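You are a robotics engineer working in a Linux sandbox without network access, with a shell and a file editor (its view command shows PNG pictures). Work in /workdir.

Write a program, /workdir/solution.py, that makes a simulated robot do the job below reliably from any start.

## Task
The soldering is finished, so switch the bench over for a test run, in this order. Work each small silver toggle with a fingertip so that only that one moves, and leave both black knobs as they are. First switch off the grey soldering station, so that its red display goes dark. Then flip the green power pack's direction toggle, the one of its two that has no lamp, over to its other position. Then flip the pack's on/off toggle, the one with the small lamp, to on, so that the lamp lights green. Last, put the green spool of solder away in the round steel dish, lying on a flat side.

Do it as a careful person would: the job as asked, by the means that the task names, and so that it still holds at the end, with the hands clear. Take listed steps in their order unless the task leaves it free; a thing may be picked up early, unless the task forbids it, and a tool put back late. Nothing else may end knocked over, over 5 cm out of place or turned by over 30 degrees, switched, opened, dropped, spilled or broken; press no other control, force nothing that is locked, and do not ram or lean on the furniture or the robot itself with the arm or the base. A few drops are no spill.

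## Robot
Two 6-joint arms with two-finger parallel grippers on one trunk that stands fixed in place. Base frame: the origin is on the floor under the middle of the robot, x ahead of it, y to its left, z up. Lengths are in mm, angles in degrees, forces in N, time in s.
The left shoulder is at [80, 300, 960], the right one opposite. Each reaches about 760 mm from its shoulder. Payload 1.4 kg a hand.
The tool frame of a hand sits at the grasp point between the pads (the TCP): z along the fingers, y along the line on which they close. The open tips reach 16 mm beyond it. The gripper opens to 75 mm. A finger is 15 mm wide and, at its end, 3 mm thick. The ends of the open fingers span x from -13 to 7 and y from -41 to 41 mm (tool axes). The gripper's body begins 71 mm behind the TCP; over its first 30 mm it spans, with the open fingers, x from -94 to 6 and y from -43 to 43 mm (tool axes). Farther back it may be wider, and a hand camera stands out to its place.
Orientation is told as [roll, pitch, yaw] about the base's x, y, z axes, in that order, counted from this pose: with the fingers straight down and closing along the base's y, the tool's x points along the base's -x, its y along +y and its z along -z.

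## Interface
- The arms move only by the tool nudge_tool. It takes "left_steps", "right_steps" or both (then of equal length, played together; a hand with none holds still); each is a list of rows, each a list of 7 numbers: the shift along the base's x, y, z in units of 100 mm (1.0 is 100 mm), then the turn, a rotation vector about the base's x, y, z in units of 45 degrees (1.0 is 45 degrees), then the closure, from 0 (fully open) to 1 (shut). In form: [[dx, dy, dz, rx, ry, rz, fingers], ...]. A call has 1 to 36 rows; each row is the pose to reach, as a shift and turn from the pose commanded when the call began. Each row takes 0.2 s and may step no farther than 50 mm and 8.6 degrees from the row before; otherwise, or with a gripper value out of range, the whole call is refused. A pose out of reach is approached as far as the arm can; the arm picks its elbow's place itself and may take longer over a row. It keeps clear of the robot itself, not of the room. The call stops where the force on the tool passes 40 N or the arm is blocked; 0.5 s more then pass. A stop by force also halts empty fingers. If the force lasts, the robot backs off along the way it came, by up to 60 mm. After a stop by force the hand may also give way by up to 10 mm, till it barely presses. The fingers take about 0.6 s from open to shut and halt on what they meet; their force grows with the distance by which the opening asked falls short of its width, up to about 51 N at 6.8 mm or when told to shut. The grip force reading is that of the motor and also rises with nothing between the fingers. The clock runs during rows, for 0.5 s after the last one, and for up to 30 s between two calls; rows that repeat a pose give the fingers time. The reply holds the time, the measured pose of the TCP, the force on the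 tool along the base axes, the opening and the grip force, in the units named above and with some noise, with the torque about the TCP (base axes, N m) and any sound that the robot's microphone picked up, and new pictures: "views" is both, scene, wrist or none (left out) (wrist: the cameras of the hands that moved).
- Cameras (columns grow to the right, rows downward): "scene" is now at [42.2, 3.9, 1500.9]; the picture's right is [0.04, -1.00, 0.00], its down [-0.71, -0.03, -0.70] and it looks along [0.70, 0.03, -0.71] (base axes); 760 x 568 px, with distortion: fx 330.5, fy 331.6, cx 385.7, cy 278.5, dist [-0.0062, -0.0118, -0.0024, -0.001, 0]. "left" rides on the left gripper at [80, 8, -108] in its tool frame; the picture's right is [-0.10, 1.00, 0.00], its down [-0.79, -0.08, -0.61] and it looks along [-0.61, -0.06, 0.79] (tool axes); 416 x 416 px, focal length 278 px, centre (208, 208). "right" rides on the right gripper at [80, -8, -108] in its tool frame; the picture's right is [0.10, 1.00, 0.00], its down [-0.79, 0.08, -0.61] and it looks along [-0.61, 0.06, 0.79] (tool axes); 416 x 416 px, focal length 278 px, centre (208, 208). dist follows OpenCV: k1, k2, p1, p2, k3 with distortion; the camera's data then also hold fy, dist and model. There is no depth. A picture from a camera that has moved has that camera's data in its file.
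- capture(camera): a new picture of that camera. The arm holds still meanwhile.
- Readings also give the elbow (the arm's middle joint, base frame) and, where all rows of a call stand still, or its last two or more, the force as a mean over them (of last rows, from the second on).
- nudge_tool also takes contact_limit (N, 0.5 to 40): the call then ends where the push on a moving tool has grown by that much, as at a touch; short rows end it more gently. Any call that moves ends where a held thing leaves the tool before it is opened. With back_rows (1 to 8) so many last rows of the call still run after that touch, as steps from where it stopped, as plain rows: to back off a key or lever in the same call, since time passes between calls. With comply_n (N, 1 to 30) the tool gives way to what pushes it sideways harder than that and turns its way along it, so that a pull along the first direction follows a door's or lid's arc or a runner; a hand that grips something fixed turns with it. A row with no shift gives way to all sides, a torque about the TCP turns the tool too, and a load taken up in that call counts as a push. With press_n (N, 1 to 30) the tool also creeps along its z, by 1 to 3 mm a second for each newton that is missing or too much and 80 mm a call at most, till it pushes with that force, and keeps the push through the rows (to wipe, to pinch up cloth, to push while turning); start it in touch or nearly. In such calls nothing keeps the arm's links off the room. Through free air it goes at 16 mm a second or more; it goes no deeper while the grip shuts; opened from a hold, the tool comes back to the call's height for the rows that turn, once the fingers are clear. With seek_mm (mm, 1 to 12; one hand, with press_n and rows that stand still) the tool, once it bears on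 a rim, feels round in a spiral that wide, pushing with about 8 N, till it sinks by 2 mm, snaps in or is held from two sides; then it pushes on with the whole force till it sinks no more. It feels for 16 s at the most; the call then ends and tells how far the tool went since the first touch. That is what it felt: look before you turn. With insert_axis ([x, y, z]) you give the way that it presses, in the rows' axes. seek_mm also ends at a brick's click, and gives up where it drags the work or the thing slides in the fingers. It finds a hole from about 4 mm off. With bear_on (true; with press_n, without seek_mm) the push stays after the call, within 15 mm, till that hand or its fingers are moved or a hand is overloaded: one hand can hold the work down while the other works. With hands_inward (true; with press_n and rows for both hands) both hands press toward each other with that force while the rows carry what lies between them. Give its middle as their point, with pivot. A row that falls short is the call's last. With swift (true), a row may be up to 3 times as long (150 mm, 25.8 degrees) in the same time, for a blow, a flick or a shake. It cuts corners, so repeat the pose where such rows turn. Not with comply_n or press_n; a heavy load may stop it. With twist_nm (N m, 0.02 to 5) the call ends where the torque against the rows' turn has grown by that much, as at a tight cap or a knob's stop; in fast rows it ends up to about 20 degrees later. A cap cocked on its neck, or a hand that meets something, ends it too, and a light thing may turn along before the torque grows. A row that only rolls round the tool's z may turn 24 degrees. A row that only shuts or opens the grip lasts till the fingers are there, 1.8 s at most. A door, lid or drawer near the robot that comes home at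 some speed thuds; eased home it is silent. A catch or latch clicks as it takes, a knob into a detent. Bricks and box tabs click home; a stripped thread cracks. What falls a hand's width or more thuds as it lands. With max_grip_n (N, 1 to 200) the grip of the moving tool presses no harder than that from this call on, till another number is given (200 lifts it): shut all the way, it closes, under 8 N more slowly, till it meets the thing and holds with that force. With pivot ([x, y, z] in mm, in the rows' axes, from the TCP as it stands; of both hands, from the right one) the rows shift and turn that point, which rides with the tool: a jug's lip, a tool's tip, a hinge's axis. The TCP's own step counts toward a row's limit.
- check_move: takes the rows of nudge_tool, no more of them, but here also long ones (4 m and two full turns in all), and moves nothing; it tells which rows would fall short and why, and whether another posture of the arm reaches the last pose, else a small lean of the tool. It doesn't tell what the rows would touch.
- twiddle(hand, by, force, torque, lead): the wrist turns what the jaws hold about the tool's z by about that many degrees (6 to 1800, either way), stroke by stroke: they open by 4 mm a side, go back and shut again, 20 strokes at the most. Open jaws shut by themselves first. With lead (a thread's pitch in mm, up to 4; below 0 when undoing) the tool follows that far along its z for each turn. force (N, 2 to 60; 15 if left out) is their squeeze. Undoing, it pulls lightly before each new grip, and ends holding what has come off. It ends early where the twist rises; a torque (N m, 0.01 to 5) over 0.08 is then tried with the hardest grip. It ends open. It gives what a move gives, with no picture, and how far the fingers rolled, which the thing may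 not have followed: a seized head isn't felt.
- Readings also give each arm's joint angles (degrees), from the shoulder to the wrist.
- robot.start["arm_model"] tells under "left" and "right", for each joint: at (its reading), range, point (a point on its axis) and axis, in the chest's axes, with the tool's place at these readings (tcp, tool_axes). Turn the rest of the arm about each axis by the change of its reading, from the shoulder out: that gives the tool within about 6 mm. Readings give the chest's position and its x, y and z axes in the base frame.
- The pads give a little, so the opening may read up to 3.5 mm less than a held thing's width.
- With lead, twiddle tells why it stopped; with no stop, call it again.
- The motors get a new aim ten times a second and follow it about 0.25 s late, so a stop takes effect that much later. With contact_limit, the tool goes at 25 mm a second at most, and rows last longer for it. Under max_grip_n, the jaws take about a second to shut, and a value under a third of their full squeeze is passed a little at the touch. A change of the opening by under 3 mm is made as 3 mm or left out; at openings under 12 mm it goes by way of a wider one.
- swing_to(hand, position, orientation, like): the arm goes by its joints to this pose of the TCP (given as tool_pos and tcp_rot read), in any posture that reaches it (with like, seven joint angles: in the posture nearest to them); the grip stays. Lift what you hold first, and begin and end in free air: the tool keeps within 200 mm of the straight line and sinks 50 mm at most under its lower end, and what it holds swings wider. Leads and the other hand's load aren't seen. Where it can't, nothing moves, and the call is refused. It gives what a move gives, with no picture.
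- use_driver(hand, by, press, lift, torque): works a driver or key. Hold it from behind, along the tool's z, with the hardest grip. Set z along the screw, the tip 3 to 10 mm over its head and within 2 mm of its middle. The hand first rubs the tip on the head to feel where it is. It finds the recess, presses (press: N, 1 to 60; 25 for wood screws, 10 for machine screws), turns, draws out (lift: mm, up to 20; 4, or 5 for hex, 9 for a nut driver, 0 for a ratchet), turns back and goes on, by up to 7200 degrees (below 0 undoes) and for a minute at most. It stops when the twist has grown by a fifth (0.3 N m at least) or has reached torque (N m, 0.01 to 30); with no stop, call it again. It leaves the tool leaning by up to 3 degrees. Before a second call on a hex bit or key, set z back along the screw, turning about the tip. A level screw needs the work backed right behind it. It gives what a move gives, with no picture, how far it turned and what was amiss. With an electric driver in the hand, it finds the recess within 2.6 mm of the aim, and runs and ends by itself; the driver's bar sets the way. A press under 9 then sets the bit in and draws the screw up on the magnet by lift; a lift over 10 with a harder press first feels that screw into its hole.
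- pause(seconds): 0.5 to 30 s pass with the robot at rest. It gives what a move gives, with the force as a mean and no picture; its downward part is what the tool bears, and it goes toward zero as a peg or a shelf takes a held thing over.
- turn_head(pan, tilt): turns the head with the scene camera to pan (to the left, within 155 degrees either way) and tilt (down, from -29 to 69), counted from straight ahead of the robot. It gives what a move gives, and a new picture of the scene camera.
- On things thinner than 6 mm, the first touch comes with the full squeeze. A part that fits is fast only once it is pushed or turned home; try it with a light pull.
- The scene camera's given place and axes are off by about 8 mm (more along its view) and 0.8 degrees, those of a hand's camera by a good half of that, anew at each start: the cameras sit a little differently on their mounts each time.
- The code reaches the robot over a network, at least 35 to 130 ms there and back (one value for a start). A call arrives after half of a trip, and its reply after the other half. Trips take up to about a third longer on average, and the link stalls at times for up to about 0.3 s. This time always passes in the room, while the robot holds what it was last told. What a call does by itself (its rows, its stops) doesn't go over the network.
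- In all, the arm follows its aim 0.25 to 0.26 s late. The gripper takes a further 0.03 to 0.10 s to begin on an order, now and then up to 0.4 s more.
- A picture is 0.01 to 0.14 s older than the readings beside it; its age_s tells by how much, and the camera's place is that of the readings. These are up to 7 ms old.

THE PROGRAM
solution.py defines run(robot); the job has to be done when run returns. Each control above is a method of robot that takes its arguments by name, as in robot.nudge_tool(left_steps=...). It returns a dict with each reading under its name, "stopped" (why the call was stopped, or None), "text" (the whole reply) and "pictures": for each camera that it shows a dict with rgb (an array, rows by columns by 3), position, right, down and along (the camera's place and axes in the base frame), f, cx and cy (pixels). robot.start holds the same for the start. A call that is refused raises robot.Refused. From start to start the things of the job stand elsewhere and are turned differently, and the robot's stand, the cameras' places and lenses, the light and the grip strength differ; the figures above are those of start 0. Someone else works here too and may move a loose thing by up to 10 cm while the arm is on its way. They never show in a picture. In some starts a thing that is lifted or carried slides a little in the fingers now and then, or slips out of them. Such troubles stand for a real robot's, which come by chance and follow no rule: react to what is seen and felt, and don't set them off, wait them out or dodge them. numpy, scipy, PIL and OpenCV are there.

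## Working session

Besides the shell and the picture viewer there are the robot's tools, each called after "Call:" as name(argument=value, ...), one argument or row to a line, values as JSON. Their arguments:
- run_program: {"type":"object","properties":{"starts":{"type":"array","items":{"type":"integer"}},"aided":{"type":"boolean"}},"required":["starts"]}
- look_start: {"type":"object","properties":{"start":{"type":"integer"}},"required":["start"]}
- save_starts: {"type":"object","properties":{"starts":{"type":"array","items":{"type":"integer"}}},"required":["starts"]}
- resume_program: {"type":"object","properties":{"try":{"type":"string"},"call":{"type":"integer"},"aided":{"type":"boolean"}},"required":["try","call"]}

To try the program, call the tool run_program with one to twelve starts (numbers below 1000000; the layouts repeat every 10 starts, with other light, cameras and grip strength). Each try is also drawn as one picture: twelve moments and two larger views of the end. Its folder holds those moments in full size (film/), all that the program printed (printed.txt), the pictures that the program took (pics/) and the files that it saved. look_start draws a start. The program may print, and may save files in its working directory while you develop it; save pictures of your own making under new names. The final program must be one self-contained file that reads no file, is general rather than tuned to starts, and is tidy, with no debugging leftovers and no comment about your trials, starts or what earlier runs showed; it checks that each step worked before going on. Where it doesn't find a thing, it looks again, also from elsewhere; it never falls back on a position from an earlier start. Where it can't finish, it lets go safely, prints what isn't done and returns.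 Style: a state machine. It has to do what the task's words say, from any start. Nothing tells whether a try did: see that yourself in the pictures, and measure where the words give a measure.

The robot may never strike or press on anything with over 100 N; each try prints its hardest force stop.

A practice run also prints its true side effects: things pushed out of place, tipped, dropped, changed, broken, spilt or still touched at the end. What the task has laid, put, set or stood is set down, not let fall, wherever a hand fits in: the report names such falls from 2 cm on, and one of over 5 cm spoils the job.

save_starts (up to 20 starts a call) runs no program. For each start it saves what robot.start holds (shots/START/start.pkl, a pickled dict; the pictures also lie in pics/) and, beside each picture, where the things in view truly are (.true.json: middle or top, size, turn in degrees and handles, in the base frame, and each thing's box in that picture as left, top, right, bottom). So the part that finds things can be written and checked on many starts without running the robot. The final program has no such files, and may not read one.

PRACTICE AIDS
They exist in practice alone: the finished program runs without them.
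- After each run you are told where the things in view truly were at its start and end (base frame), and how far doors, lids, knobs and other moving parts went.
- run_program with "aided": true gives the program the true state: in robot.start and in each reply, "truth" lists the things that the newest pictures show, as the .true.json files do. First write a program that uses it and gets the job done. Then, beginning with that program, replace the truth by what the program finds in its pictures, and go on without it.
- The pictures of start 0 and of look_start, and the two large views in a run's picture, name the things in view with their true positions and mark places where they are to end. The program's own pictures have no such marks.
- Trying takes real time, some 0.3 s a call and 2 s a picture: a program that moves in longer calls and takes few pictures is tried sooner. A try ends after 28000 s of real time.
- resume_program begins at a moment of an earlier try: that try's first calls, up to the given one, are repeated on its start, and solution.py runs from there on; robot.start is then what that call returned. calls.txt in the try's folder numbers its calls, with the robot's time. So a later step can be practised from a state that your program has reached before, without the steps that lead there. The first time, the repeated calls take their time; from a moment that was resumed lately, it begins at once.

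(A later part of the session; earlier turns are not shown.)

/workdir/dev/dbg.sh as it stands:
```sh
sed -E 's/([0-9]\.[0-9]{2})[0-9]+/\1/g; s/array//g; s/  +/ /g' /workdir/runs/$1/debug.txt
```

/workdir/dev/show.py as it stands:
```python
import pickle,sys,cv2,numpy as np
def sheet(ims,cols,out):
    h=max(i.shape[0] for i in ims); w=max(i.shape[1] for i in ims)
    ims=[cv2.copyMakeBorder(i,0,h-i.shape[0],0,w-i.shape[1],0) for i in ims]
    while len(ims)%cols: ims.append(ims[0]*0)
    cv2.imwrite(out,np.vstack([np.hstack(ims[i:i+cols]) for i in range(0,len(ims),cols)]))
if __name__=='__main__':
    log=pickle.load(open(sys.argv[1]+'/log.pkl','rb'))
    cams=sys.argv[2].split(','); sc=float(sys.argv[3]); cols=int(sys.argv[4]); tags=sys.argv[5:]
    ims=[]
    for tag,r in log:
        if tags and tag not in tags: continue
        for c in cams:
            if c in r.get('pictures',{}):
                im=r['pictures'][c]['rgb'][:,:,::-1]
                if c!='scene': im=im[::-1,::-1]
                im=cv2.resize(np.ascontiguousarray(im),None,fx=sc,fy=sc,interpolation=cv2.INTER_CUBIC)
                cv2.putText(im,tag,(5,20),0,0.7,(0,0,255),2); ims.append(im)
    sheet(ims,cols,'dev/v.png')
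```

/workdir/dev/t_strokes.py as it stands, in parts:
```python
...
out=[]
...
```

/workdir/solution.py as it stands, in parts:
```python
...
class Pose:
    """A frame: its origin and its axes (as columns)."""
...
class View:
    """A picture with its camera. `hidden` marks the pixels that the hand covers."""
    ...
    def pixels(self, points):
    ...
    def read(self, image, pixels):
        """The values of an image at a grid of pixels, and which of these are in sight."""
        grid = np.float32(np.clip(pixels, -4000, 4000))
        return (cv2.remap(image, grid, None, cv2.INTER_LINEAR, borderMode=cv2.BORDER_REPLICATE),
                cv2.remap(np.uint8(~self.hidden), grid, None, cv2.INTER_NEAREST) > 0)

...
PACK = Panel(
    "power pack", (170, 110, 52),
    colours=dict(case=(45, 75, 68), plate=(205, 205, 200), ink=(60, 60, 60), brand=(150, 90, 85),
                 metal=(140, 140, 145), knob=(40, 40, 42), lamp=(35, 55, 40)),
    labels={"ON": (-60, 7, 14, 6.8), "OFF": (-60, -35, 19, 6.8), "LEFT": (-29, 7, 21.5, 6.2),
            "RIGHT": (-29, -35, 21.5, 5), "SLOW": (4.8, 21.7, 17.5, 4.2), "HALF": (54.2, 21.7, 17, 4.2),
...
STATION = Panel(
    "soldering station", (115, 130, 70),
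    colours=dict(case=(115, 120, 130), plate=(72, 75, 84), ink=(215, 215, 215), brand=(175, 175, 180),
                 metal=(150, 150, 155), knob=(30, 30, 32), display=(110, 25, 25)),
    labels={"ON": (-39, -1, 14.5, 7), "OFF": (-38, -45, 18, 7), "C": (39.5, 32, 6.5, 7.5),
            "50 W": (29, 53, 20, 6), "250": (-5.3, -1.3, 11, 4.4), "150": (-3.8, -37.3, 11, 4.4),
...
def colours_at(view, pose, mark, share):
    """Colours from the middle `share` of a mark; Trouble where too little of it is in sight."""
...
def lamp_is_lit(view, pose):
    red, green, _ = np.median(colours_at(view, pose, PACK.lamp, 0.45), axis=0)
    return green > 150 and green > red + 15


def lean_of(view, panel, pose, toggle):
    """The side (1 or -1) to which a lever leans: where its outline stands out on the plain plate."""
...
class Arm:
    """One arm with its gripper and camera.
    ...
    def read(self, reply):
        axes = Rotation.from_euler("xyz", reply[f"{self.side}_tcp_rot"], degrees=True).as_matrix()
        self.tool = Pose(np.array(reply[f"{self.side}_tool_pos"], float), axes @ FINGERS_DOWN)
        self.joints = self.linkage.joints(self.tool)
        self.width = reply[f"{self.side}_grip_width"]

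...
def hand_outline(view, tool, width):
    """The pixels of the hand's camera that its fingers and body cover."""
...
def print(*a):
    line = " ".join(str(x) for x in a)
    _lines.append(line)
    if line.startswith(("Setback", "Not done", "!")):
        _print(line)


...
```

```bash
cd /workdir && sh dev/dbg.sh 029_start30 | cut -c1-170 | sed -n 1,110p
```

```text
STATE survey_panels 0.0
 scene power pack (([617.1, 95.3, 930.2]), ([0., 0., 0.]))
 scene soldering station (([805.5, 113.9, 948.2]), ([0., 0., 0.]))
STATE inspect_panel 1.2
 mount [ 78.4 7. -112.4]
 pic 5 pose (([841.6, 130.3, 920. ]), ([-2.7, 0.7, 1.6])) 
STATE hover_over_toggle 28.2
 plan 75.0 [ 16.9 5.7 -93.3 7.4] [18.6 23.1] progress [-127.4 29.4 70.7]
 pic 6 pose (([844.1, 131.2, 925.5]), ([-3.1, -1. , -0.5])) 
 plan 75.0 [ 14.5 4.2 -93.6 7.4] [19.3 23.4] progress [ -1.2 -18.4 38. ]
STATE lower_finger 35.3
 pic 7 pose (([843.2, 132.5, 926.7]), ([-3.7, -0.9, -0.4])) 
 low [ 0.7 -16. -4.8] False
 pic 8 pose (([843. , 132.9, 925.8]), ([-3.7, -0.8, 0. ])) 
 low [ 0.6 -16.2 3.4] False
 pic 9 pose (([842.9, 132.8, 926.8]), ([-3.7, -0.8, -0.2])) 
 low [ 1.1 -16.1 0.6] True
 low [ 1.1 -16.1 0.6] True
STATE flip_toggle 74.1
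 push {'left': np.float64(-29.08)} [ 1.3 -4.4 1.4] [-4.1, 2.3, -0.3] 
 push {'left': np.float64(-5.0)} [1.5 6.3 3. ] [7.7, -1.3, -0.5] click
 push {'left': np.float64(17.65)} [1.5 1.8 2.8] [4.7, -1.3, 0.3] 
STATE inspect_panel 84.4
 pic 10 pose (([842.7, 134.2, 922.2]), ([-2.6, 0.7, 1.7])) 
STATE inspect_panel 88.4
 pic 11 pose (([643.9, 110.1, 900.6]), ([-2.8, 0.7, 3.1])) 
 lean -1
STATE hover_over_toggle 96.6
 plan 0.0 [14. 51.9 74.3 7.6] [35.4 50. ] progress [-79.3 31.3 70.3]
 pic 12 pose (([639.7, 110.6, 895.8]), ([-2.6, 0.3, 3. ])) 
 plan 0.0 [14.2 52.8 75.1 7.5] [37.6 50.1] progress [ 2.3 -18.4 41.5]
 pic 13 pose (([639.5, 110.7, 895.5]), ([-2.4, 0.4, 3.1])) 
 plan 0.0 [14.5 52.8 75.4 7.5] [37.3 49.9] progress [ -1.2 -19.2 30.7]
STATE lower_finger 111.6
 pic 14 pose (([639.6, 112.5, 895.5]), ([-2.4, 0.2, 3.1])) 
 low [ -1.8 -20.9 -1.7] True
 low [ -1.8 -20.9 -1.7] True
STATE flip_toggle 121.4
 push {'left': np.float64(33.85)} [-1.8 -2.8 -2.7] [0.3, -4.1, 1.0] 
 push {'left': np.float64(5.0)} [-1.9 -2.4 -2.8] [-1.9, -2.7, 0.5] 
 push {'left': np.float64(5.0)} [-1.8 -2. -2.5] [1.6, -7.8, 3.1] 
 push {'left': np.float64(5.0)} [-1.7 -1.6 -2.8] [-2.4, -4.8, 0.5] 
 push {'left': np.float64(5.0)} [ 0.9 10.9 0.3] [3.8, -5.7, 1.4] click
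 push {'left': np.float64(-22.06)} [1.3 7.3 0.4] [1.3, 0.6, -0.4] 
STATE inspect_panel 135.5
 pic 15 pose (([648.4, 117.2, 899.7]), ([-2.8, 0.8, 2.9])) 
 lean 1
STATE hover_over_toggle 140.7
 plan 0.0 [22.1 27.9 86.9 7.5] [132.8 49.7] progress [-60.4 23.8 65.8]
 pic 16 pose (([648.5, 114.8, 894.4]), ([-3.8, 0.1, 1.4])) 
 plan 0.0 [20. 28.1 85.7 7.5] [138.5 49.3] progress [ 0.8 -18.1 44.2]
 pic 17 pose (([649.3, 116.6, 893.9]), ([-3.7, 0. , 1.5])) 
 plan 0.0 [19.9 28.1 85.8 7.5] [138.6 49.2] progress [ 0.7 -22.7 29.1]
STATE lower_finger 155.5
 pic 18 pose (([648.7, 119.1, 894.2]), ([-3.8, 0.1, 1.6])) 
 low [ 1.6 -24.1 -1.2] True
 low [ 1.6 -24.1 -1.2] True
STATE flip_toggle 162.7
 push {'left': np.float64(37.09)} [ 2.2 4.2 -2. ] [-2.2, -0.5, -0.6] click
 push {'left': np.float64(-14.81)} [ 1.9 0. -1.1] [2.0, -0.8, 0.5] 
STATE inspect_panel 171.7
 pic 19 pose (([648.6, 117.1, 899.9]), ([-3. , 0.6, 2.8])) 
 lean 1
STATE survey_spool 177.5
STATE withdraw 177.5
 pic 20 dish (([ 542.9, -108.1, 908.6]), ([-0.2, -0. , -0. ]))
 spots [([ 646.5, -269.2, 892.6]), ([547.5, 120.7, 892.6]), ([2041.3, -125.2, 892.6])]
STATE approach_spool 192.8
 mount [ 75.7 -11.9 -103.6]
 pic 24 spool (([ 675. , -267.8, 888.2]), ([-0.2, -3.9, 0.6]))
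 tail -86.29
STATE hover_over_spool 208.9
 choose (([ 672.1, -270.2, 885. ]), ([48.9, 10.3, 34.7, 35.6])) at [ 570.9 -273.1 988.6]
 pic 25 spool (([ 673.8, -264. , 886. ]), ([-0.2, -4.1, 0.5]))
 tail None
 choose (([ 671. , -266.4, 882.7]), ([48.9, 12.5, 37. , 35.7])) at [ 676.4 -269.3 937.3]
STATE grip_spool 214.6
 pic 26 track [-2.3 5.3 -0.3] 74.8
 grip 0 49.6
 pic 27 track [ 0.5 0.8 -0.1] 49.6
STATE carry_spool 232.0
 choose (([ 540.4, -110.2, 895.1]), ([ 48.3, 119.7, 73.1, 18.4])) at [ 673.2 -269.6 946.1]
 pic 28 track [-0. 0.7 0.4] 49.6
 pic 28 dish (([556.3, -92.9, 907.1]), ([ 1.3, -4.8, -0.9]))
 choose (([553. , -95. , 902.1]), ([48.6, 99.6, 69. , 21. ])) at [ 543.7 -108.9 943.1]
 pic 29 track [ 2.5 -0.4 -3.4] 49.6
 pic 29 dish (([557.2, -92.3, 906. ]), ([ 1.7, -4.6, -0.9]))
 choose (([557.6, -91.7, 899.8]), ([48.3, 96.8, 69.4, 21.5])) at [554.6 -95.1 951. ]
STATE set_down 244.7
 push {'up': -6} [558.2 -93.9 890.2] [-3.4, -1.1, -0.3] 
 push {'up': -10} [556.6 -94.4 880.4] [-2.2, -0.8, -0.4] 
 push {'up': -10} [558.8 -93.3 878.9] [-3.3, -1.6, 1.6] 
 push {'up': 12} [558.7 -92.8 879.9] [-4.3, -3.5, -1.7] 
 grip 66.0 65.6
STATE inspect_dish 256.9
 grip 75.0 74.8
 pic 30 spool (([557.5, -93.3, 900.5]), ([ 1.7, -4.4, 1.4]))
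 tail None
 pic 30 dish (([556.1, -92.1, 905.1]), ([ 1.5, -4.5, 1.4]))
STATE withdraw 259.6
```

```bash
cd /workdir && cat dev/pics.py; cat dev/logwrap.py; ls runs/029_start39/pics | head -100 | tr '\n' ' '
```

```text
import pickle,sys,cv2,numpy as np
sys.path.insert(0,'dev')
from show import sheet
log=pickle.load(open(sys.argv[1]+'/log.pkl','rb'))
pics=[];t=0
for n,kw,r in log:
    t=r.get('time_s',t)
    if n!='start':
        for c,p in r.get('pictures',{}).items(): pics.append((t,c,p))
if len(sys.argv)==2:
    print([(i,t,c) for i,(t,c,p) in enumerate(pics)]); sys.exit()
sc=float(sys.argv[2]); cols=int(sys.argv[3]); ims=[]
idx=[]
for a in sys.argv[4:]:
    if ':' in a: idx+=list(range(len(pics)))[slice(*[int(x) if x else None for x in a.split(':')])]
    else: idx.append(int(a))
for i in idx:
    t,c,p=pics[i]
    im=np.asarray(p['rgb'])[:,:,::-1]
    if c!='scene': im=im[::-1,::-1]
    else: im=cv2.resize(np.ascontiguousarray(im),(557,416))[:,70:486]
    im=cv2.resize(np.ascontiguousarray(im),None,fx=sc,fy=sc,interpolation=cv2.INTER_CUBIC)
    cv2.putText(im,'%d t%.0f %s'%(i,t,c),(5,20),0,0.6,(0,0,255),2); ims.append(im)
sheet(ims,cols,'dev/v.png')


import pickle as _pickle
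np.set_printoptions(precision=1, suppress=True, linewidth=200)
LOG = []
_print, _lines, _run = print, [], run


class _Logged:
    def __init__(self, robot):
        self._robot, self.start, self.Refused = robot, robot.start, robot.Refused
        LOG.append(("start", {}, robot.start))

    def __getattr__(self, name):
        def call(**kw):
            reply = getattr(self._robot, name)(**kw)
            LOG.append((name, kw, reply))
            if reply.get("stopped"):
                print("! stopped", reply["stopped"][:90])
            return reply
        return call


def now():
    return [x[2] for x in LOG if 'time_s' in x[2]][-1]['time_s']


def note(*a):
    LOG.append(("note", {}, {"note": a}))


def print(*a):
    line = " ".join(str(x) for x in a)
    _lines.append(line)
    if line.startswith(("Setback", "Not done", "!")):
        _print(line)


def _npic():
    return sum(len(r.get("pictures", {})) for n, _, r in LOG[1:]) - 1


def _show(p):
    return None if p is None else (p.p, turn_between(np.eye(3), p.R))


def _after(owner, name, tell):
    get, put = (owner.get, owner.__setitem__) if isinstance(owner, dict) else (lambda n: getattr(owner, n), lambda n, v: setattr(owner, n, v))
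    inner = get(name)

    def outer(*a, **k):
        result = inner(*a, **k)
        try:
            tell(result, *a, **k)
        except Exception as e:
            print("  (log error)", name, repr(e))
        return result
    outer.__name__ = name
    put(name, outer)


def _state(name):
    inner = getattr(Job, name)

    def outer(self):
        global JOB
        JOB = self
        print("STATE", name, now())
        return inner(self)
    outer.__name__ = name
    setattr(Job, name, outer)


for _n in ("survey_panels inspect_panel hover_over_toggle lower_finger flip_toggle survey_spool approach_spool hover_over_spool "
           "draw_spool_nearer tip_spool_over grip_spool carry_spool set_down inspect_dish recover give_up withdraw").split():
    if hasattr(Job, _n):
        _state(_n)
_G = globals()
_after(_G, "spot_panel", lambda r, v, p, *a: print("  scene", p.name, _show(r)))
_after(_G, "find_panel", lambda r, v, p, g, t: (r and note("pose", p.name, r.p, r.R), print("  pic", _npic(), "pose", _show(r), r and track_panel(v, p, r, 2)[0] if _G.get("DEEP") else "")))
_after(_G, "calibrate", lambda r, arm: (note("mount", arm.side, arm.mount.p, arm.mount.R), print("  mount", arm.mount.p)))
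_after(_G, "plan_stroke", lambda r, lk, *a: print("  plan", r.width, r.posture, np.array(lk.spare(r.tool)), "progress", r.progress(JOB.left.tool)))
_after(Stroke, "will_catch", lambda r, s, t: print("  low", s.progress(t), r))
_after(_G, "lean_of", lambda r, *a: print("  lean", r))
_after(_G, "green_spots", lambda r, *a: print("  spots", r))
_after(_G, "find_spool", lambda r, *a: print("  pic", _npic(), "spool", _show(r)))
_after(_G, "find_tail", lambda r, *a: print("  tail", r))
_after(_G, "track_spool", lambda r, *a: print("  pic", _npic(), "track", r and JOB.right.tool.into(r.p) - GRIP, JOB.right.width))
_after(_G, "find_dish", lambda r, *a, **k: print("  pic", _npic(), "dish", _show(r)))
_after(_G, "choose_pose", lambda r, lk, *a: print("  choose", r and (r.p, np.array([np.degrees(np.arcsin(-r.R[2, 2])), *lk.spare(r), np.degrees(np.arctan2(r.R[1, 2], r.R[0, 2]))])), "at", JOB.right.tool.p))
_after(Arm, "push", lambda r, arm, **k: print("  push", k, arm.tool.out(TIP) if arm.side == "right" else JOB.stroke.progress(arm.tool), r[arm.side + "_wrist_force"], "click" * ("click" in r["text"])))
_after(Arm, "grip", lambda r, arm, w, **k: print("  grip", w, arm.width))


def run(robot):
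    try:
        _run(_Logged(robot))
    finally:
        open("debug.txt", "w").write("\n".join(_lines) + "\n")
        _pickle.dump(LOG, open("log.pkl", "wb"))
000_left.json 000_left.png 000_right.json 000_right.png 000_scene.json 000_scene.png 001_scene.json 001_scene.png 006_left.json 006_left.png 010_left.json 010_left.png 013_left.json 013_left.png 017_left.json 017_left.png 022_left.json 022_left.png 026_left.json 026_left.png 033_left.json 033_left.png 042_left.json 042_left.png 046_left.json 046_left.png 051_left.json 051_left.png 055_left.json 055_left.png 060_left.json 060_left.png 068_left.json 068_left.png 073_left.json 073_left.png 077_left.json 077_left.png 082_left.json 082_left.png 090_left.json 090_left.png 095_left.json 095_left.png 099_left.json 099_left.png 102_left.json 102_left.png 107_left.json 107_left.png 119_left.json 119_left.png 124_left.json 124_left.png 127_left.json 127_left.png 132_left.json 132_left.png 143_left.json 143_left.png 150_scene.json 150_scene.png 153_left.json 153_left.png 158_scene.json 158_scene.png 161_right.json 161_right.png 164_right.json 164_right.png 167_right.json 167_right.png 171_right.json 171_right.png 177_scene.json 177_scene.png 180_right.json 180_right.png 183_right.json 183_right.png 189_right.json 189_right.png 192_right.json 192_right.png 198_right.json 198_right.png 209_right.json 209_right.png 
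```

```bash
cd /workdir && python3 dev/pics.py runs/029_start39 1 4 13 17 22 26 28 32 33 35 && cp dev/v.png dev/v1.png && python3 dev/pics.py runs/029_start30 1.5 3 11 14 15
```

```text
(no output)
```

View /workdir/dev/v1.png

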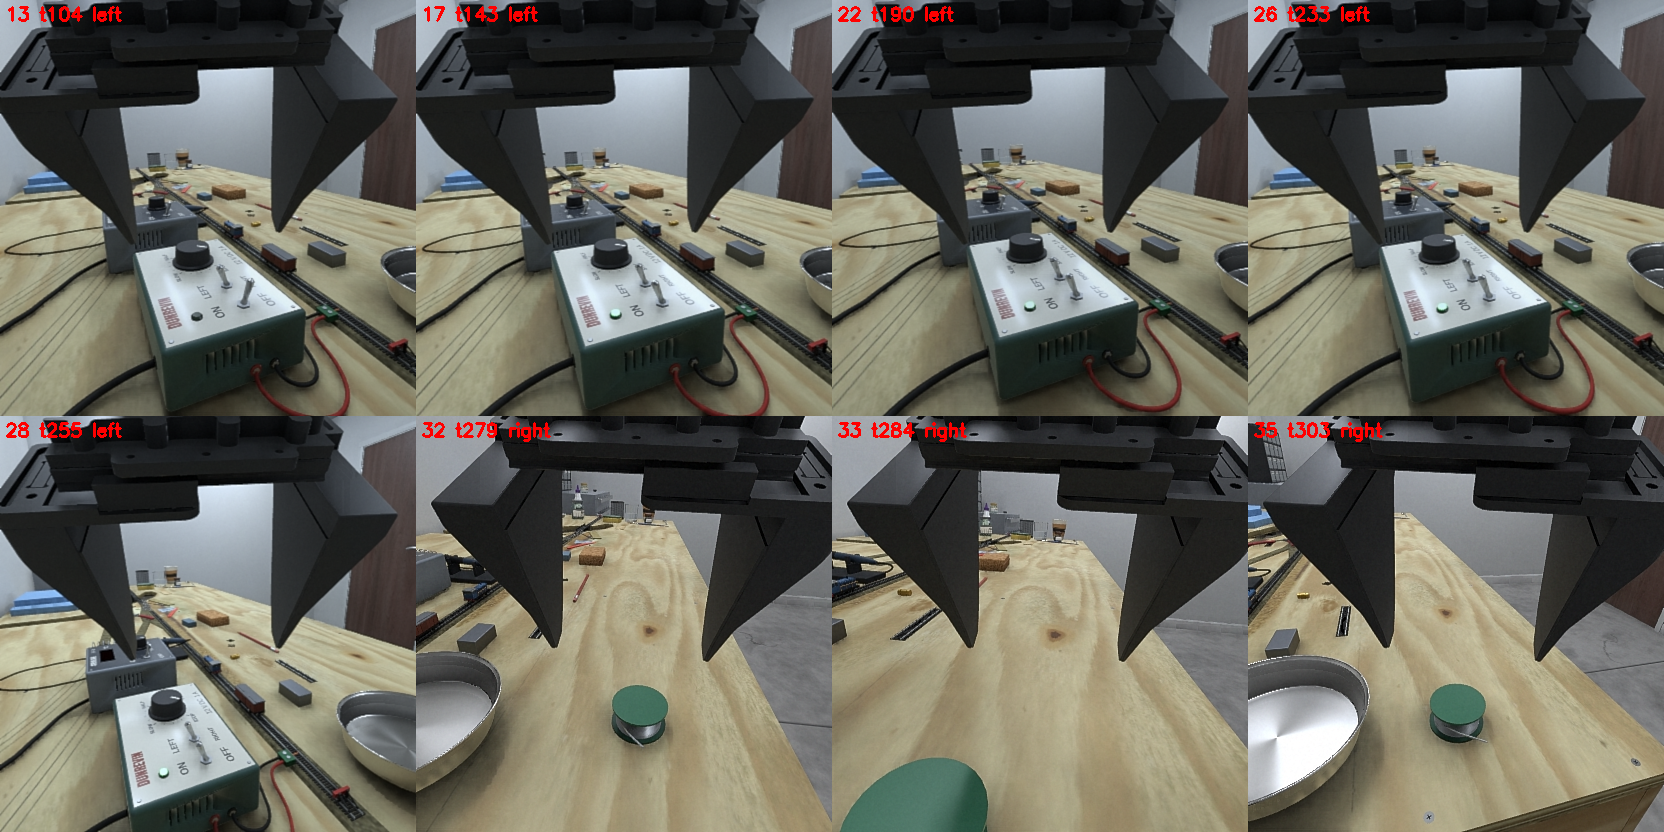

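View /workdir/dev/v.png

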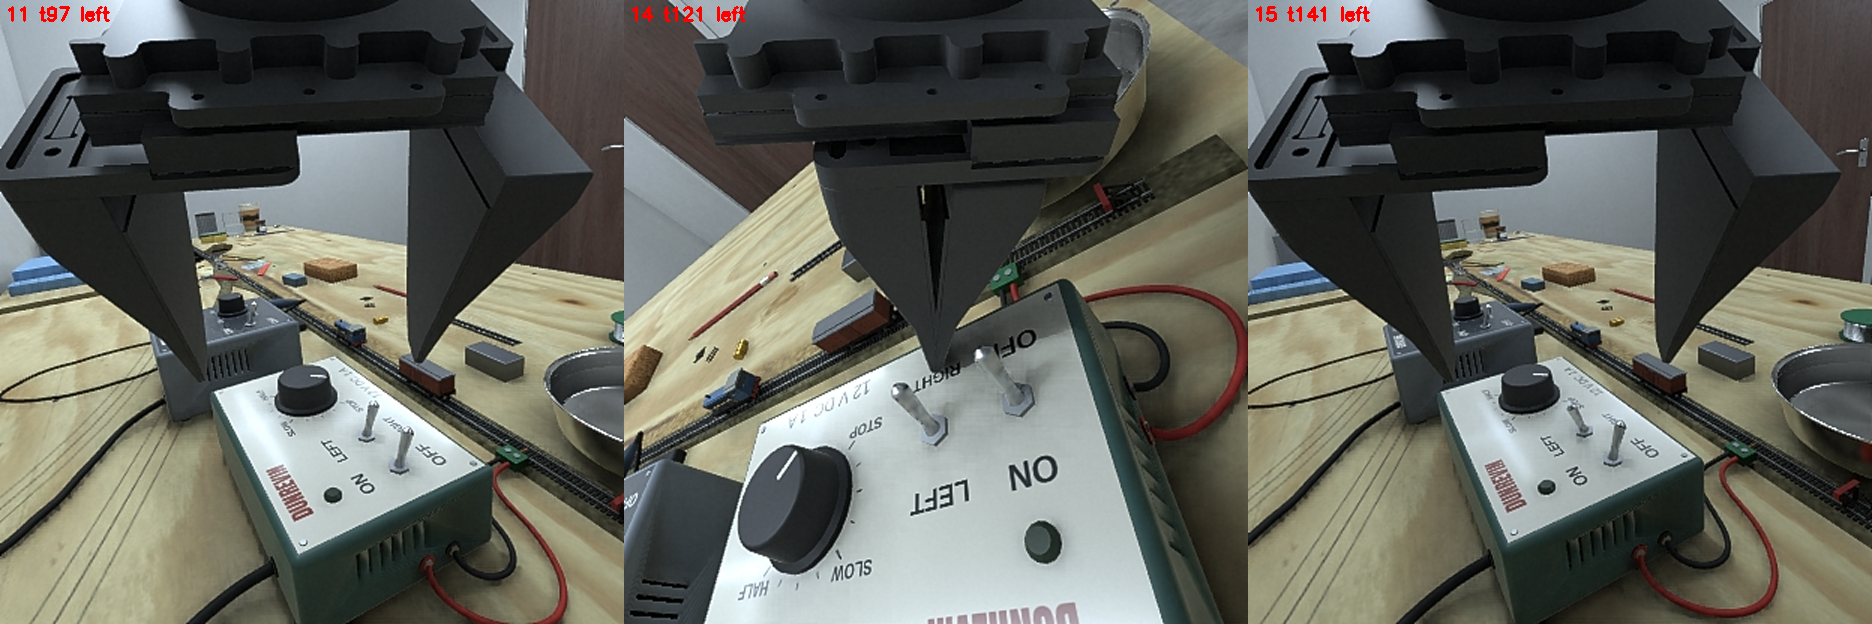

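```bash
cd /workdir && cat dev/t_strokes.py; ls runs | tr '\n' ' '
```

```text
import pickle,sys,glob
sys.path.insert(0,'dev'); sys.path.insert(0,'.')
from solution import *
from builtins import print
out=[]
for run in sorted(sum([glob.glob('runs/'+a) for a in sys.argv[1:]],[])):
    try: log=pickle.load(open(run+'/log.pkl','rb'))
    except Exception: continue
    class R: start=log[0][2]
    try: arm=Arm(R,'left')
    except Exception: continue
    cur=None; pose=None
    for n,kw,r in log[1:]:
        if n=='note':
            a=r['note']
            if a[0]=='pose' and len(a)==4 and isinstance(a[1],str) and not isinstance(a[2],str): P=PACK if a[1]==PACK.name else STATION; pose=Pose(a[2],a[3])
            continue
        if 'left_tool_pos' not in r: continue
        t0,j0=arm.tool,arm.joints; arm.read(r)
        if n!='nudge_tool' or 'left_steps' not in kw or pose is None: continue
        row=np.array(kw['left_steps'][-1]); d=arm.linkage.joints(t0.nudged(np.r_[row[:3]*100,row[3:6]*45]))-j0
        sweep=np.abs(d[1:]).max()<0.03 and abs(d[0])>0.05
        if sweep and cur is None:
            w=arm.width if arm.width>5 else 0
            f=TIP-(0,np.sign(t0.R[2,1])*(w/2+1.5)*bool(w),0)
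            tip=pose.into(t0.out(f))
            if tip[2]>30: continue
            tg=min(P.toggles,key=lambda k:abs(P.toggles[k][0]-tip[0]))
            side=-np.sign(tip[1]-P.toggles[tg][1]); res=[]
            for ball in (P.lever(tg,-side,[19.5])[0],np.array([*P.toggles[tg],21.5])):
                best=None
                for s in np.arange(0,40,.25):
                    t=arm.linkage.pose(j0+np.sign(d[0])*np.eye(6)[0]*np.degrees(s/620))
                    q=t.into(pose.out(ball))
                    if best is None or abs(q[0]-8.7)<best[0]: best=(abs(q[0]-8.7),(q[1]-f[1])*-np.sign(t.R[2,1]),16-q[2],pose.into(t.out(f)))
                res+= [best[1],best[2]]
            cur=dict(s='%s %-5s %-9s side %2d w%2.0f dip %4.0f h %4.1f past %4.1f| under %5.1f back %5.1f -> under %5.1f back %5.1f'%(run[5:],P.name[:5],tg,side,w,np.degrees(np.arcsin(-pose.R[:,2]@t0.R[:,2])),tip[2],best[3][0]-P.toggles[tg][0],*res),n=0,click=0,z0=t0.p[2])
        if sweep and cur is not None:
            cur['n']+=1
            if not cur['click']: cur['dz']=arm.tool.p[2]-cur['z0']
            if 'click' in r['text']: cur['click']=cur['n']
        elif cur is not None:
            print(cur['s'],'dz %4.1f'%cur['dz'],'CLICK %d'%cur['click'] if cur['click'] else 'miss'); cur=None
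002_start1 003_start0 004_start5 005_start0 006_start0 007_start0 007_start2 007_start5 008_start0 008_start2 009_start2 010_start2 010_start3 011_start2 012_start0 012_start2 013_start0 013_start2 013_start3 013_start5 014_start2 014_start3 014_start6 015_start20 015_start21 015_start22 015_start23 015_start24 015_start25 016_start20 016_start21 016_start22 016_start23 019_start1000 019_start1001 020_start1000 020_start1002 020_start1003 020_start1004 020_start1005 020_start1006 020_start1007 020_start1008 021_start1000 021_start1002 021_start1005 021_start1006 021_start1008 021_start1009 022_start1005 022_start1009 023_start1008 023_start1009 024_start1008 025_start1008 026_start1005 026_start1008 027_start1008 028_start26 028_start32 029_start27 029_start28 029_start29 029_start30 029_start31 029_start33 029_start34 029_start35 029_start36 029_start37 029_start38 029_start39 
```

```bash
cd /workdir && cat > dev/views.py <<'E'
import pickle,sys,glob
sys.path.insert(0,'dev'); sys.path.insert(0,'.')
from solution import *
from builtins import print
def panel_views(*pats):
    """(run, time, view, panel, pose, arm width, clicks so far) for each look at a panel"""
    for run in sorted(sum([glob.glob('runs/'+a) for a in pats],[])):
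        try: log=pickle.load(open(run+'/log.pkl','rb'))
        except Exception: continue
        class R: start=log[0][2]
        try: arm=Arm(R,'left')
        except Exception: continue
        pic=None;t=0;clicks=0
        for n,kw,r in log[1:]:
            if n=='note':
                a=r['note']
                if a[0]=='mount' and a[1]=='left': arm.mount=Pose(a[2],a[3])
                if a[0]=='pose' and len(a)==4 and isinstance(a[1],str) and not isinstance(a[2],str):
                    P=PACK if a[1]==PACK.name else STATION
                    v=View(pic,arm.balance,arm.tool@arm.mount); v.hidden=hand_outline(v,arm.tool,arm.width)
                    yield run[5:],t,v,P,Pose(a[2],a[3]),arm,clicks
                continue
            t=r.get('time_s',t)
            if 'click' in r.get('text',''): clicks+=1
            if n!='capture' and 'left_tool_pos' in r: arm.read(r)
            if 'left' in r.get('pictures',{}): pic=r['pictures']['left']
E
cat > dev/t_lamp.py <<'E'
import sys; sys.path.insert(0,'dev')
from views import *
from show import sheet
ims=[]
for run,t,v,P,pose,arm,clicks in panel_views(*sys.argv[1:]):
    if P is not PACK or arm.width<70: continue
    c=np.median(colours_at(v,pose,PACK.lamp,0.45),axis=0)
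    big=colours_at(v,pose,PACK.lamp,0.9)
    plate=np.median(colours_at(v,pose,(-45,24,10,10),1),axis=0)
    try: l=lean_of(v,PACK,pose,'power')
    except Trouble: l=0
    r,g,b=big.T
    print(run,'%4.0f'%t,'clicks',clicks,'lean %2d'%l,c,'plate',plate,'lit',lamp_is_lit(v,pose),'g/plate %.2f'%(c[1]/plate[1]),'green share %.2f'%np.mean((g>0.55*plate[1])&(g-r>25+(plate[1]-plate[0]))))
    u=np.int32(v.pixels(pose.out((*PACK.lamp[:2],0))))
    ims.append(cv2.resize(np.uint8(np.clip(v.rgb[u[1]-14:u[1]+14,u[0]-14:u[0]+14,::-1],0,255)),None,fx=4,fy=4,interpolation=cv2.INTER_NEAREST))
sheet(ims,12,'dev/v.png')
E
python3 dev/t_lamp.py '015*' '016*' '028*' '029*' | awk '$4>=3 || NR%4==0'; python3 dev/t_strokes.py '028*' '029*'
```

```text
015_start20  148 clicks 3 lean  1 [167.9 214.8 196. ] plate [173.2 179.3 186.4] lit True g/plate 1.20 green share 0.49
015_start21  160 clicks 1 lean -1 [54.2 66.1 58.9] plate [205.9 209.3 209.8] lit False g/plate 0.32 green share 0.00
028_start26 solde power     side -1 w75 dip    6 h 15.8 past  8.1| under  -3.3 back  10.6 -> under  -4.5 back   8.7 dz  1.3 CLICK 2
028_start26 power direction side  1 w 0 dip   50 h 10.7 past  4.3| under  -5.4 back   8.4 -> under  -3.8 back  11.0 dz -2.1 CLICK 3
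028_start26 power power     side  1 w 0 dip   29 h 13.5 past  7.6| under  -3.6 back   7.1 -> under  -2.9 back  10.3 dz  1.0 CLICK 1
028_start32 solde power     side -1 w75 dip   -1 h 17.1 past  4.5| under  -3.8 back   6.7 -> under  -5.6 back   4.3 dz -1.4 CLICK 2
028_start32 power direction side  1 w 0 dip   49 h  7.8 past  3.2| under  -9.0 back   9.5 -> under  -6.9 back  12.7 dz -1.7 CLICK 5
028_start32 power power     side  1 w 0 dip   27 h  8.7 past  8.4| under  -7.6 back   9.2 -> under  -6.6 back  12.8 dz -1.8 CLICK 1
029_start27 solde power     side -1 w75 dip    4 h 13.9 past  8.2| under  -5.8 back  10.1 -> under  -7.2 back   8.8 dz -0.1 CLICK 2
029_start27 power direction side  1 w 0 dip   53 h  9.5 past  5.4| under  -4.4 back  10.3 -> under  -3.0 back  12.6 dz  3.0 CLICK 1
029_start27 power power     side  1 w 0 dip   27 h 10.1 past  8.3| under  -6.1 back   9.4 -> under  -5.7 back  12.2 dz  1.1 CLICK 1
029_start28 solde power     side -1 w75 dip   15 h 12.9 past  8.8| under  -4.8 back  11.5 -> under  -6.4 back  11.0 dz  0.0 CLICK 2
029_start28 power direction side  1 w 0 dip   56 h  6.4 past  5.2| under  -5.2 back  13.1 -> under  -4.0 back  14.8 dz  0.2 CLICK 2
029_start28 power power     side  1 w 0 dip   30 h 11.3 past  6.6| under  -4.9 back   8.2 -> under  -4.6 back  10.2 dz  0.5 CLICK 1
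029_start29 solde power     side -1 w75 dip    2 h 15.3 past  6.7| under  -4.2 back   8.5 -> under  -5.2 back   6.8 dz -0.7 CLICK 3
029_start29 power direction side  1 w 0 dip   50 h  8.5 past  3.9| under  -6.7 back  10.6 -> under  -5.9 back  13.2 dz -2.8 CLICK 2
029_start29 power power     side  1 w 0 dip   24 h 13.2 past  7.1| under  -4.9 back   7.1 -> under  -5.2 back  10.0 dz  0.2 CLICK 1
029_start30 solde power     side -1 w75 dip    5 h 16.9 past  8.3| under  -2.8 back  10.5 -> under  -4.5 back   8.9 dz  2.4 CLICK 2
029_start30 power direction side  1 w 0 dip   53 h  5.7 past  2.4| under  -9.2 back  11.4 -> under  -7.3 back  13.8 dz  2.3 CLICK 5
029_start30 power power     side  1 w 0 dip   28 h  9.1 past  8.7| under  -6.2 back  10.1 -> under  -5.6 back  12.8 dz -0.7 CLICK 1
029_start31 solde power     side -1 w75 dip    7 h 16.4 past  8.6| under  -2.5 back  11.1 -> under  -3.8 back   9.2 dz  0.0 CLICK 3
029_start31 power direction side  1 w 0 dip   53 h 11.5 past  4.8| under  -4.3 back   8.1 -> under  -2.4 back  10.9 dz -0.4 CLICK 2
029_start31 power power     side  1 w 0 dip   34 h 13.7 past  6.3| under  -3.7 back   6.0 -> under  -2.7 back   9.4 dz  0.1 CLICK 1
029_start33 solde power     side -1 w75 dip   15 h 13.2 past  8.8| under  -4.3 back  11.8 -> under  -5.8 back  10.7 dz  0.5 CLICK 1
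029_start33 power direction side  1 w 0 dip   57 h  8.5 past  6.7| under  -2.8 back  12.5 -> under  -1.7 back  14.6 dz -0.6 CLICK 2
029_start33 power power     side  1 w 0 dip   31 h 12.6 past  5.8| under  -4.5 back   6.9 -> under  -4.2 back   9.3 dz  0.7 CLICK 1
029_start34 solde power     side -1 w75 dip    7 h 14.7 past  9.7| under  -4.2 back  12.1 -> under  -5.6 back  10.6 dz  0.2 CLICK 2
029_start34 power direction side  1 w 0 dip   54 h  6.8 past  1.7| under  -9.1 back  10.5 -> under  -7.5 back  13.0 dz  0.9 CLICK 5
029_start34 power power     side  1 w 0 dip   28 h 12.7 past  7.4| under  -4.4 back   7.7 -> under  -4.1 back  10.5 dz  0.5 CLICK 1
029_start35 solde power     side -1 w75 dip    9 h 13.9 past  7.1| under  -4.7 back   9.7 -> under  -5.9 back   8.2 dz -1.8 CLICK 3
029_start35 power direction side  1 w 0 dip   54 h  9.5 past  5.5| under  -4.3 back  10.8 -> under  -2.9 back  13.3 dz  3.6 CLICK 2
029_start35 power power     side  1 w 0 dip   28 h 12.4 past  5.4| under  -5.7 back   6.0 -> under  -5.3 back   9.0 dz -1.0 CLICK 1
029_start36 solde power     side -1 w75 dip    5 h 15.9 past  8.7| under  -3.4 back  11.1 -> under  -4.6 back   9.2 dz  4.4 CLICK 3
029_start36 power direction side  1 w 0 dip   50 h  7.8 past  5.8| under  -6.2 back  11.5 -> under  -4.4 back  14.1 dz  2.9 CLICK 3
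029_start36 power power     side  1 w 0 dip   29 h  9.9 past  4.8| under  -8.0 back   6.5 -> under  -7.3 back   9.6 dz -0.8 CLICK 2
029_start37 solde power     side -1 w75 dip    2 h 18.0 past  7.6| under  -2.3 back   9.2 -> under  -3.7 back   7.7 dz  1.0 CLICK 3
029_start37 power direction side  1 w 0 dip   53 h  8.2 past  3.7| under  -6.6 back  10.4 -> under  -5.1 back  12.7 dz -1.2 CLICK 1
029_start37 power power     side  1 w 0 dip   27 h 12.3 past  7.3| under  -4.8 back   7.8 -> under  -4.6 back  10.5 dz  1.2 CLICK 1
029_start38 solde power     side -1 w75 dip   15 h 16.3 past  8.4| under  -1.8 back  10.2 -> under  -3.3 back   9.6 dz  1.0 CLICK 2
029_start38 power direction side  1 w 0 dip   56 h  7.6 past  5.9| under  -3.7 back  12.4 -> under  -2.5 back  14.1 dz  0.6 CLICK 1
029_start38 power power     side  1 w 0 dip   30 h  9.2 past  9.2| under  -5.3 back  11.4 -> under  -5.0 back  13.4 dz -0.4 CLICK 1
029_start39 solde power     side -1 w75 dip    3 h 15.7 past  5.7| under  -3.9 back   7.6 -> under  -4.9 back   6.0 dz  0.7 CLICK 2
029_start39 power direction side  1 w 0 dip   51 h 10.5 past  6.1| under  -3.7 back  10.5 -> under  -2.9 back  13.1 dz  0.0 CLICK 1
029_start39 power power     side  1 w 0 dip   24 h 12.7 past  4.8| under  -6.3 back   5.2 -> under  -6.6 back   8.2 dz  0.4 CLICK 1
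029_start39 power power     side  1 w 0 dip   24 h 13.4 past 10.1| under  -3.6 back   9.8 -> under  -3.9 back  12.8 dz  1.4 miss
029_start39 power power     side  1 w 0 dip   24 h 14.2 past  6.5| under  -4.3 back   6.3 -> under  -4.6 back   9.2 dz -0.3 missTraceback (most recent call last):
  File "/workdir/dev/t_lamp.py", line 15, in <module>
    ims.append(cv2.resize(np.uint8(np.clip(v.rgb[u[1]-14:u[1]+14,u[0]-14:u[0]+14,::-1],0,255)),None,fx=4,fy=4,interpolation=cv2.INTER_NEAREST))
               ~~~~~~~~~~^^^^^^^^^^^^^^^^^^^^^^^^^^^^^^^^^^^^^^^^^^^^^^^^^^^^^^^^^^^^^^^^^^^^^^^^^^^^^^^^^^^^^^^^^^^^^^^^^^^^^^^^^^^^^^^^^^^^^
cv2.error: OpenCV(4.12.0) /io/opencv/modules/imgproc/src/resize.cpp:4208: error: (-215:Assertion failed) !ssize.empty() in function 'resize'
```

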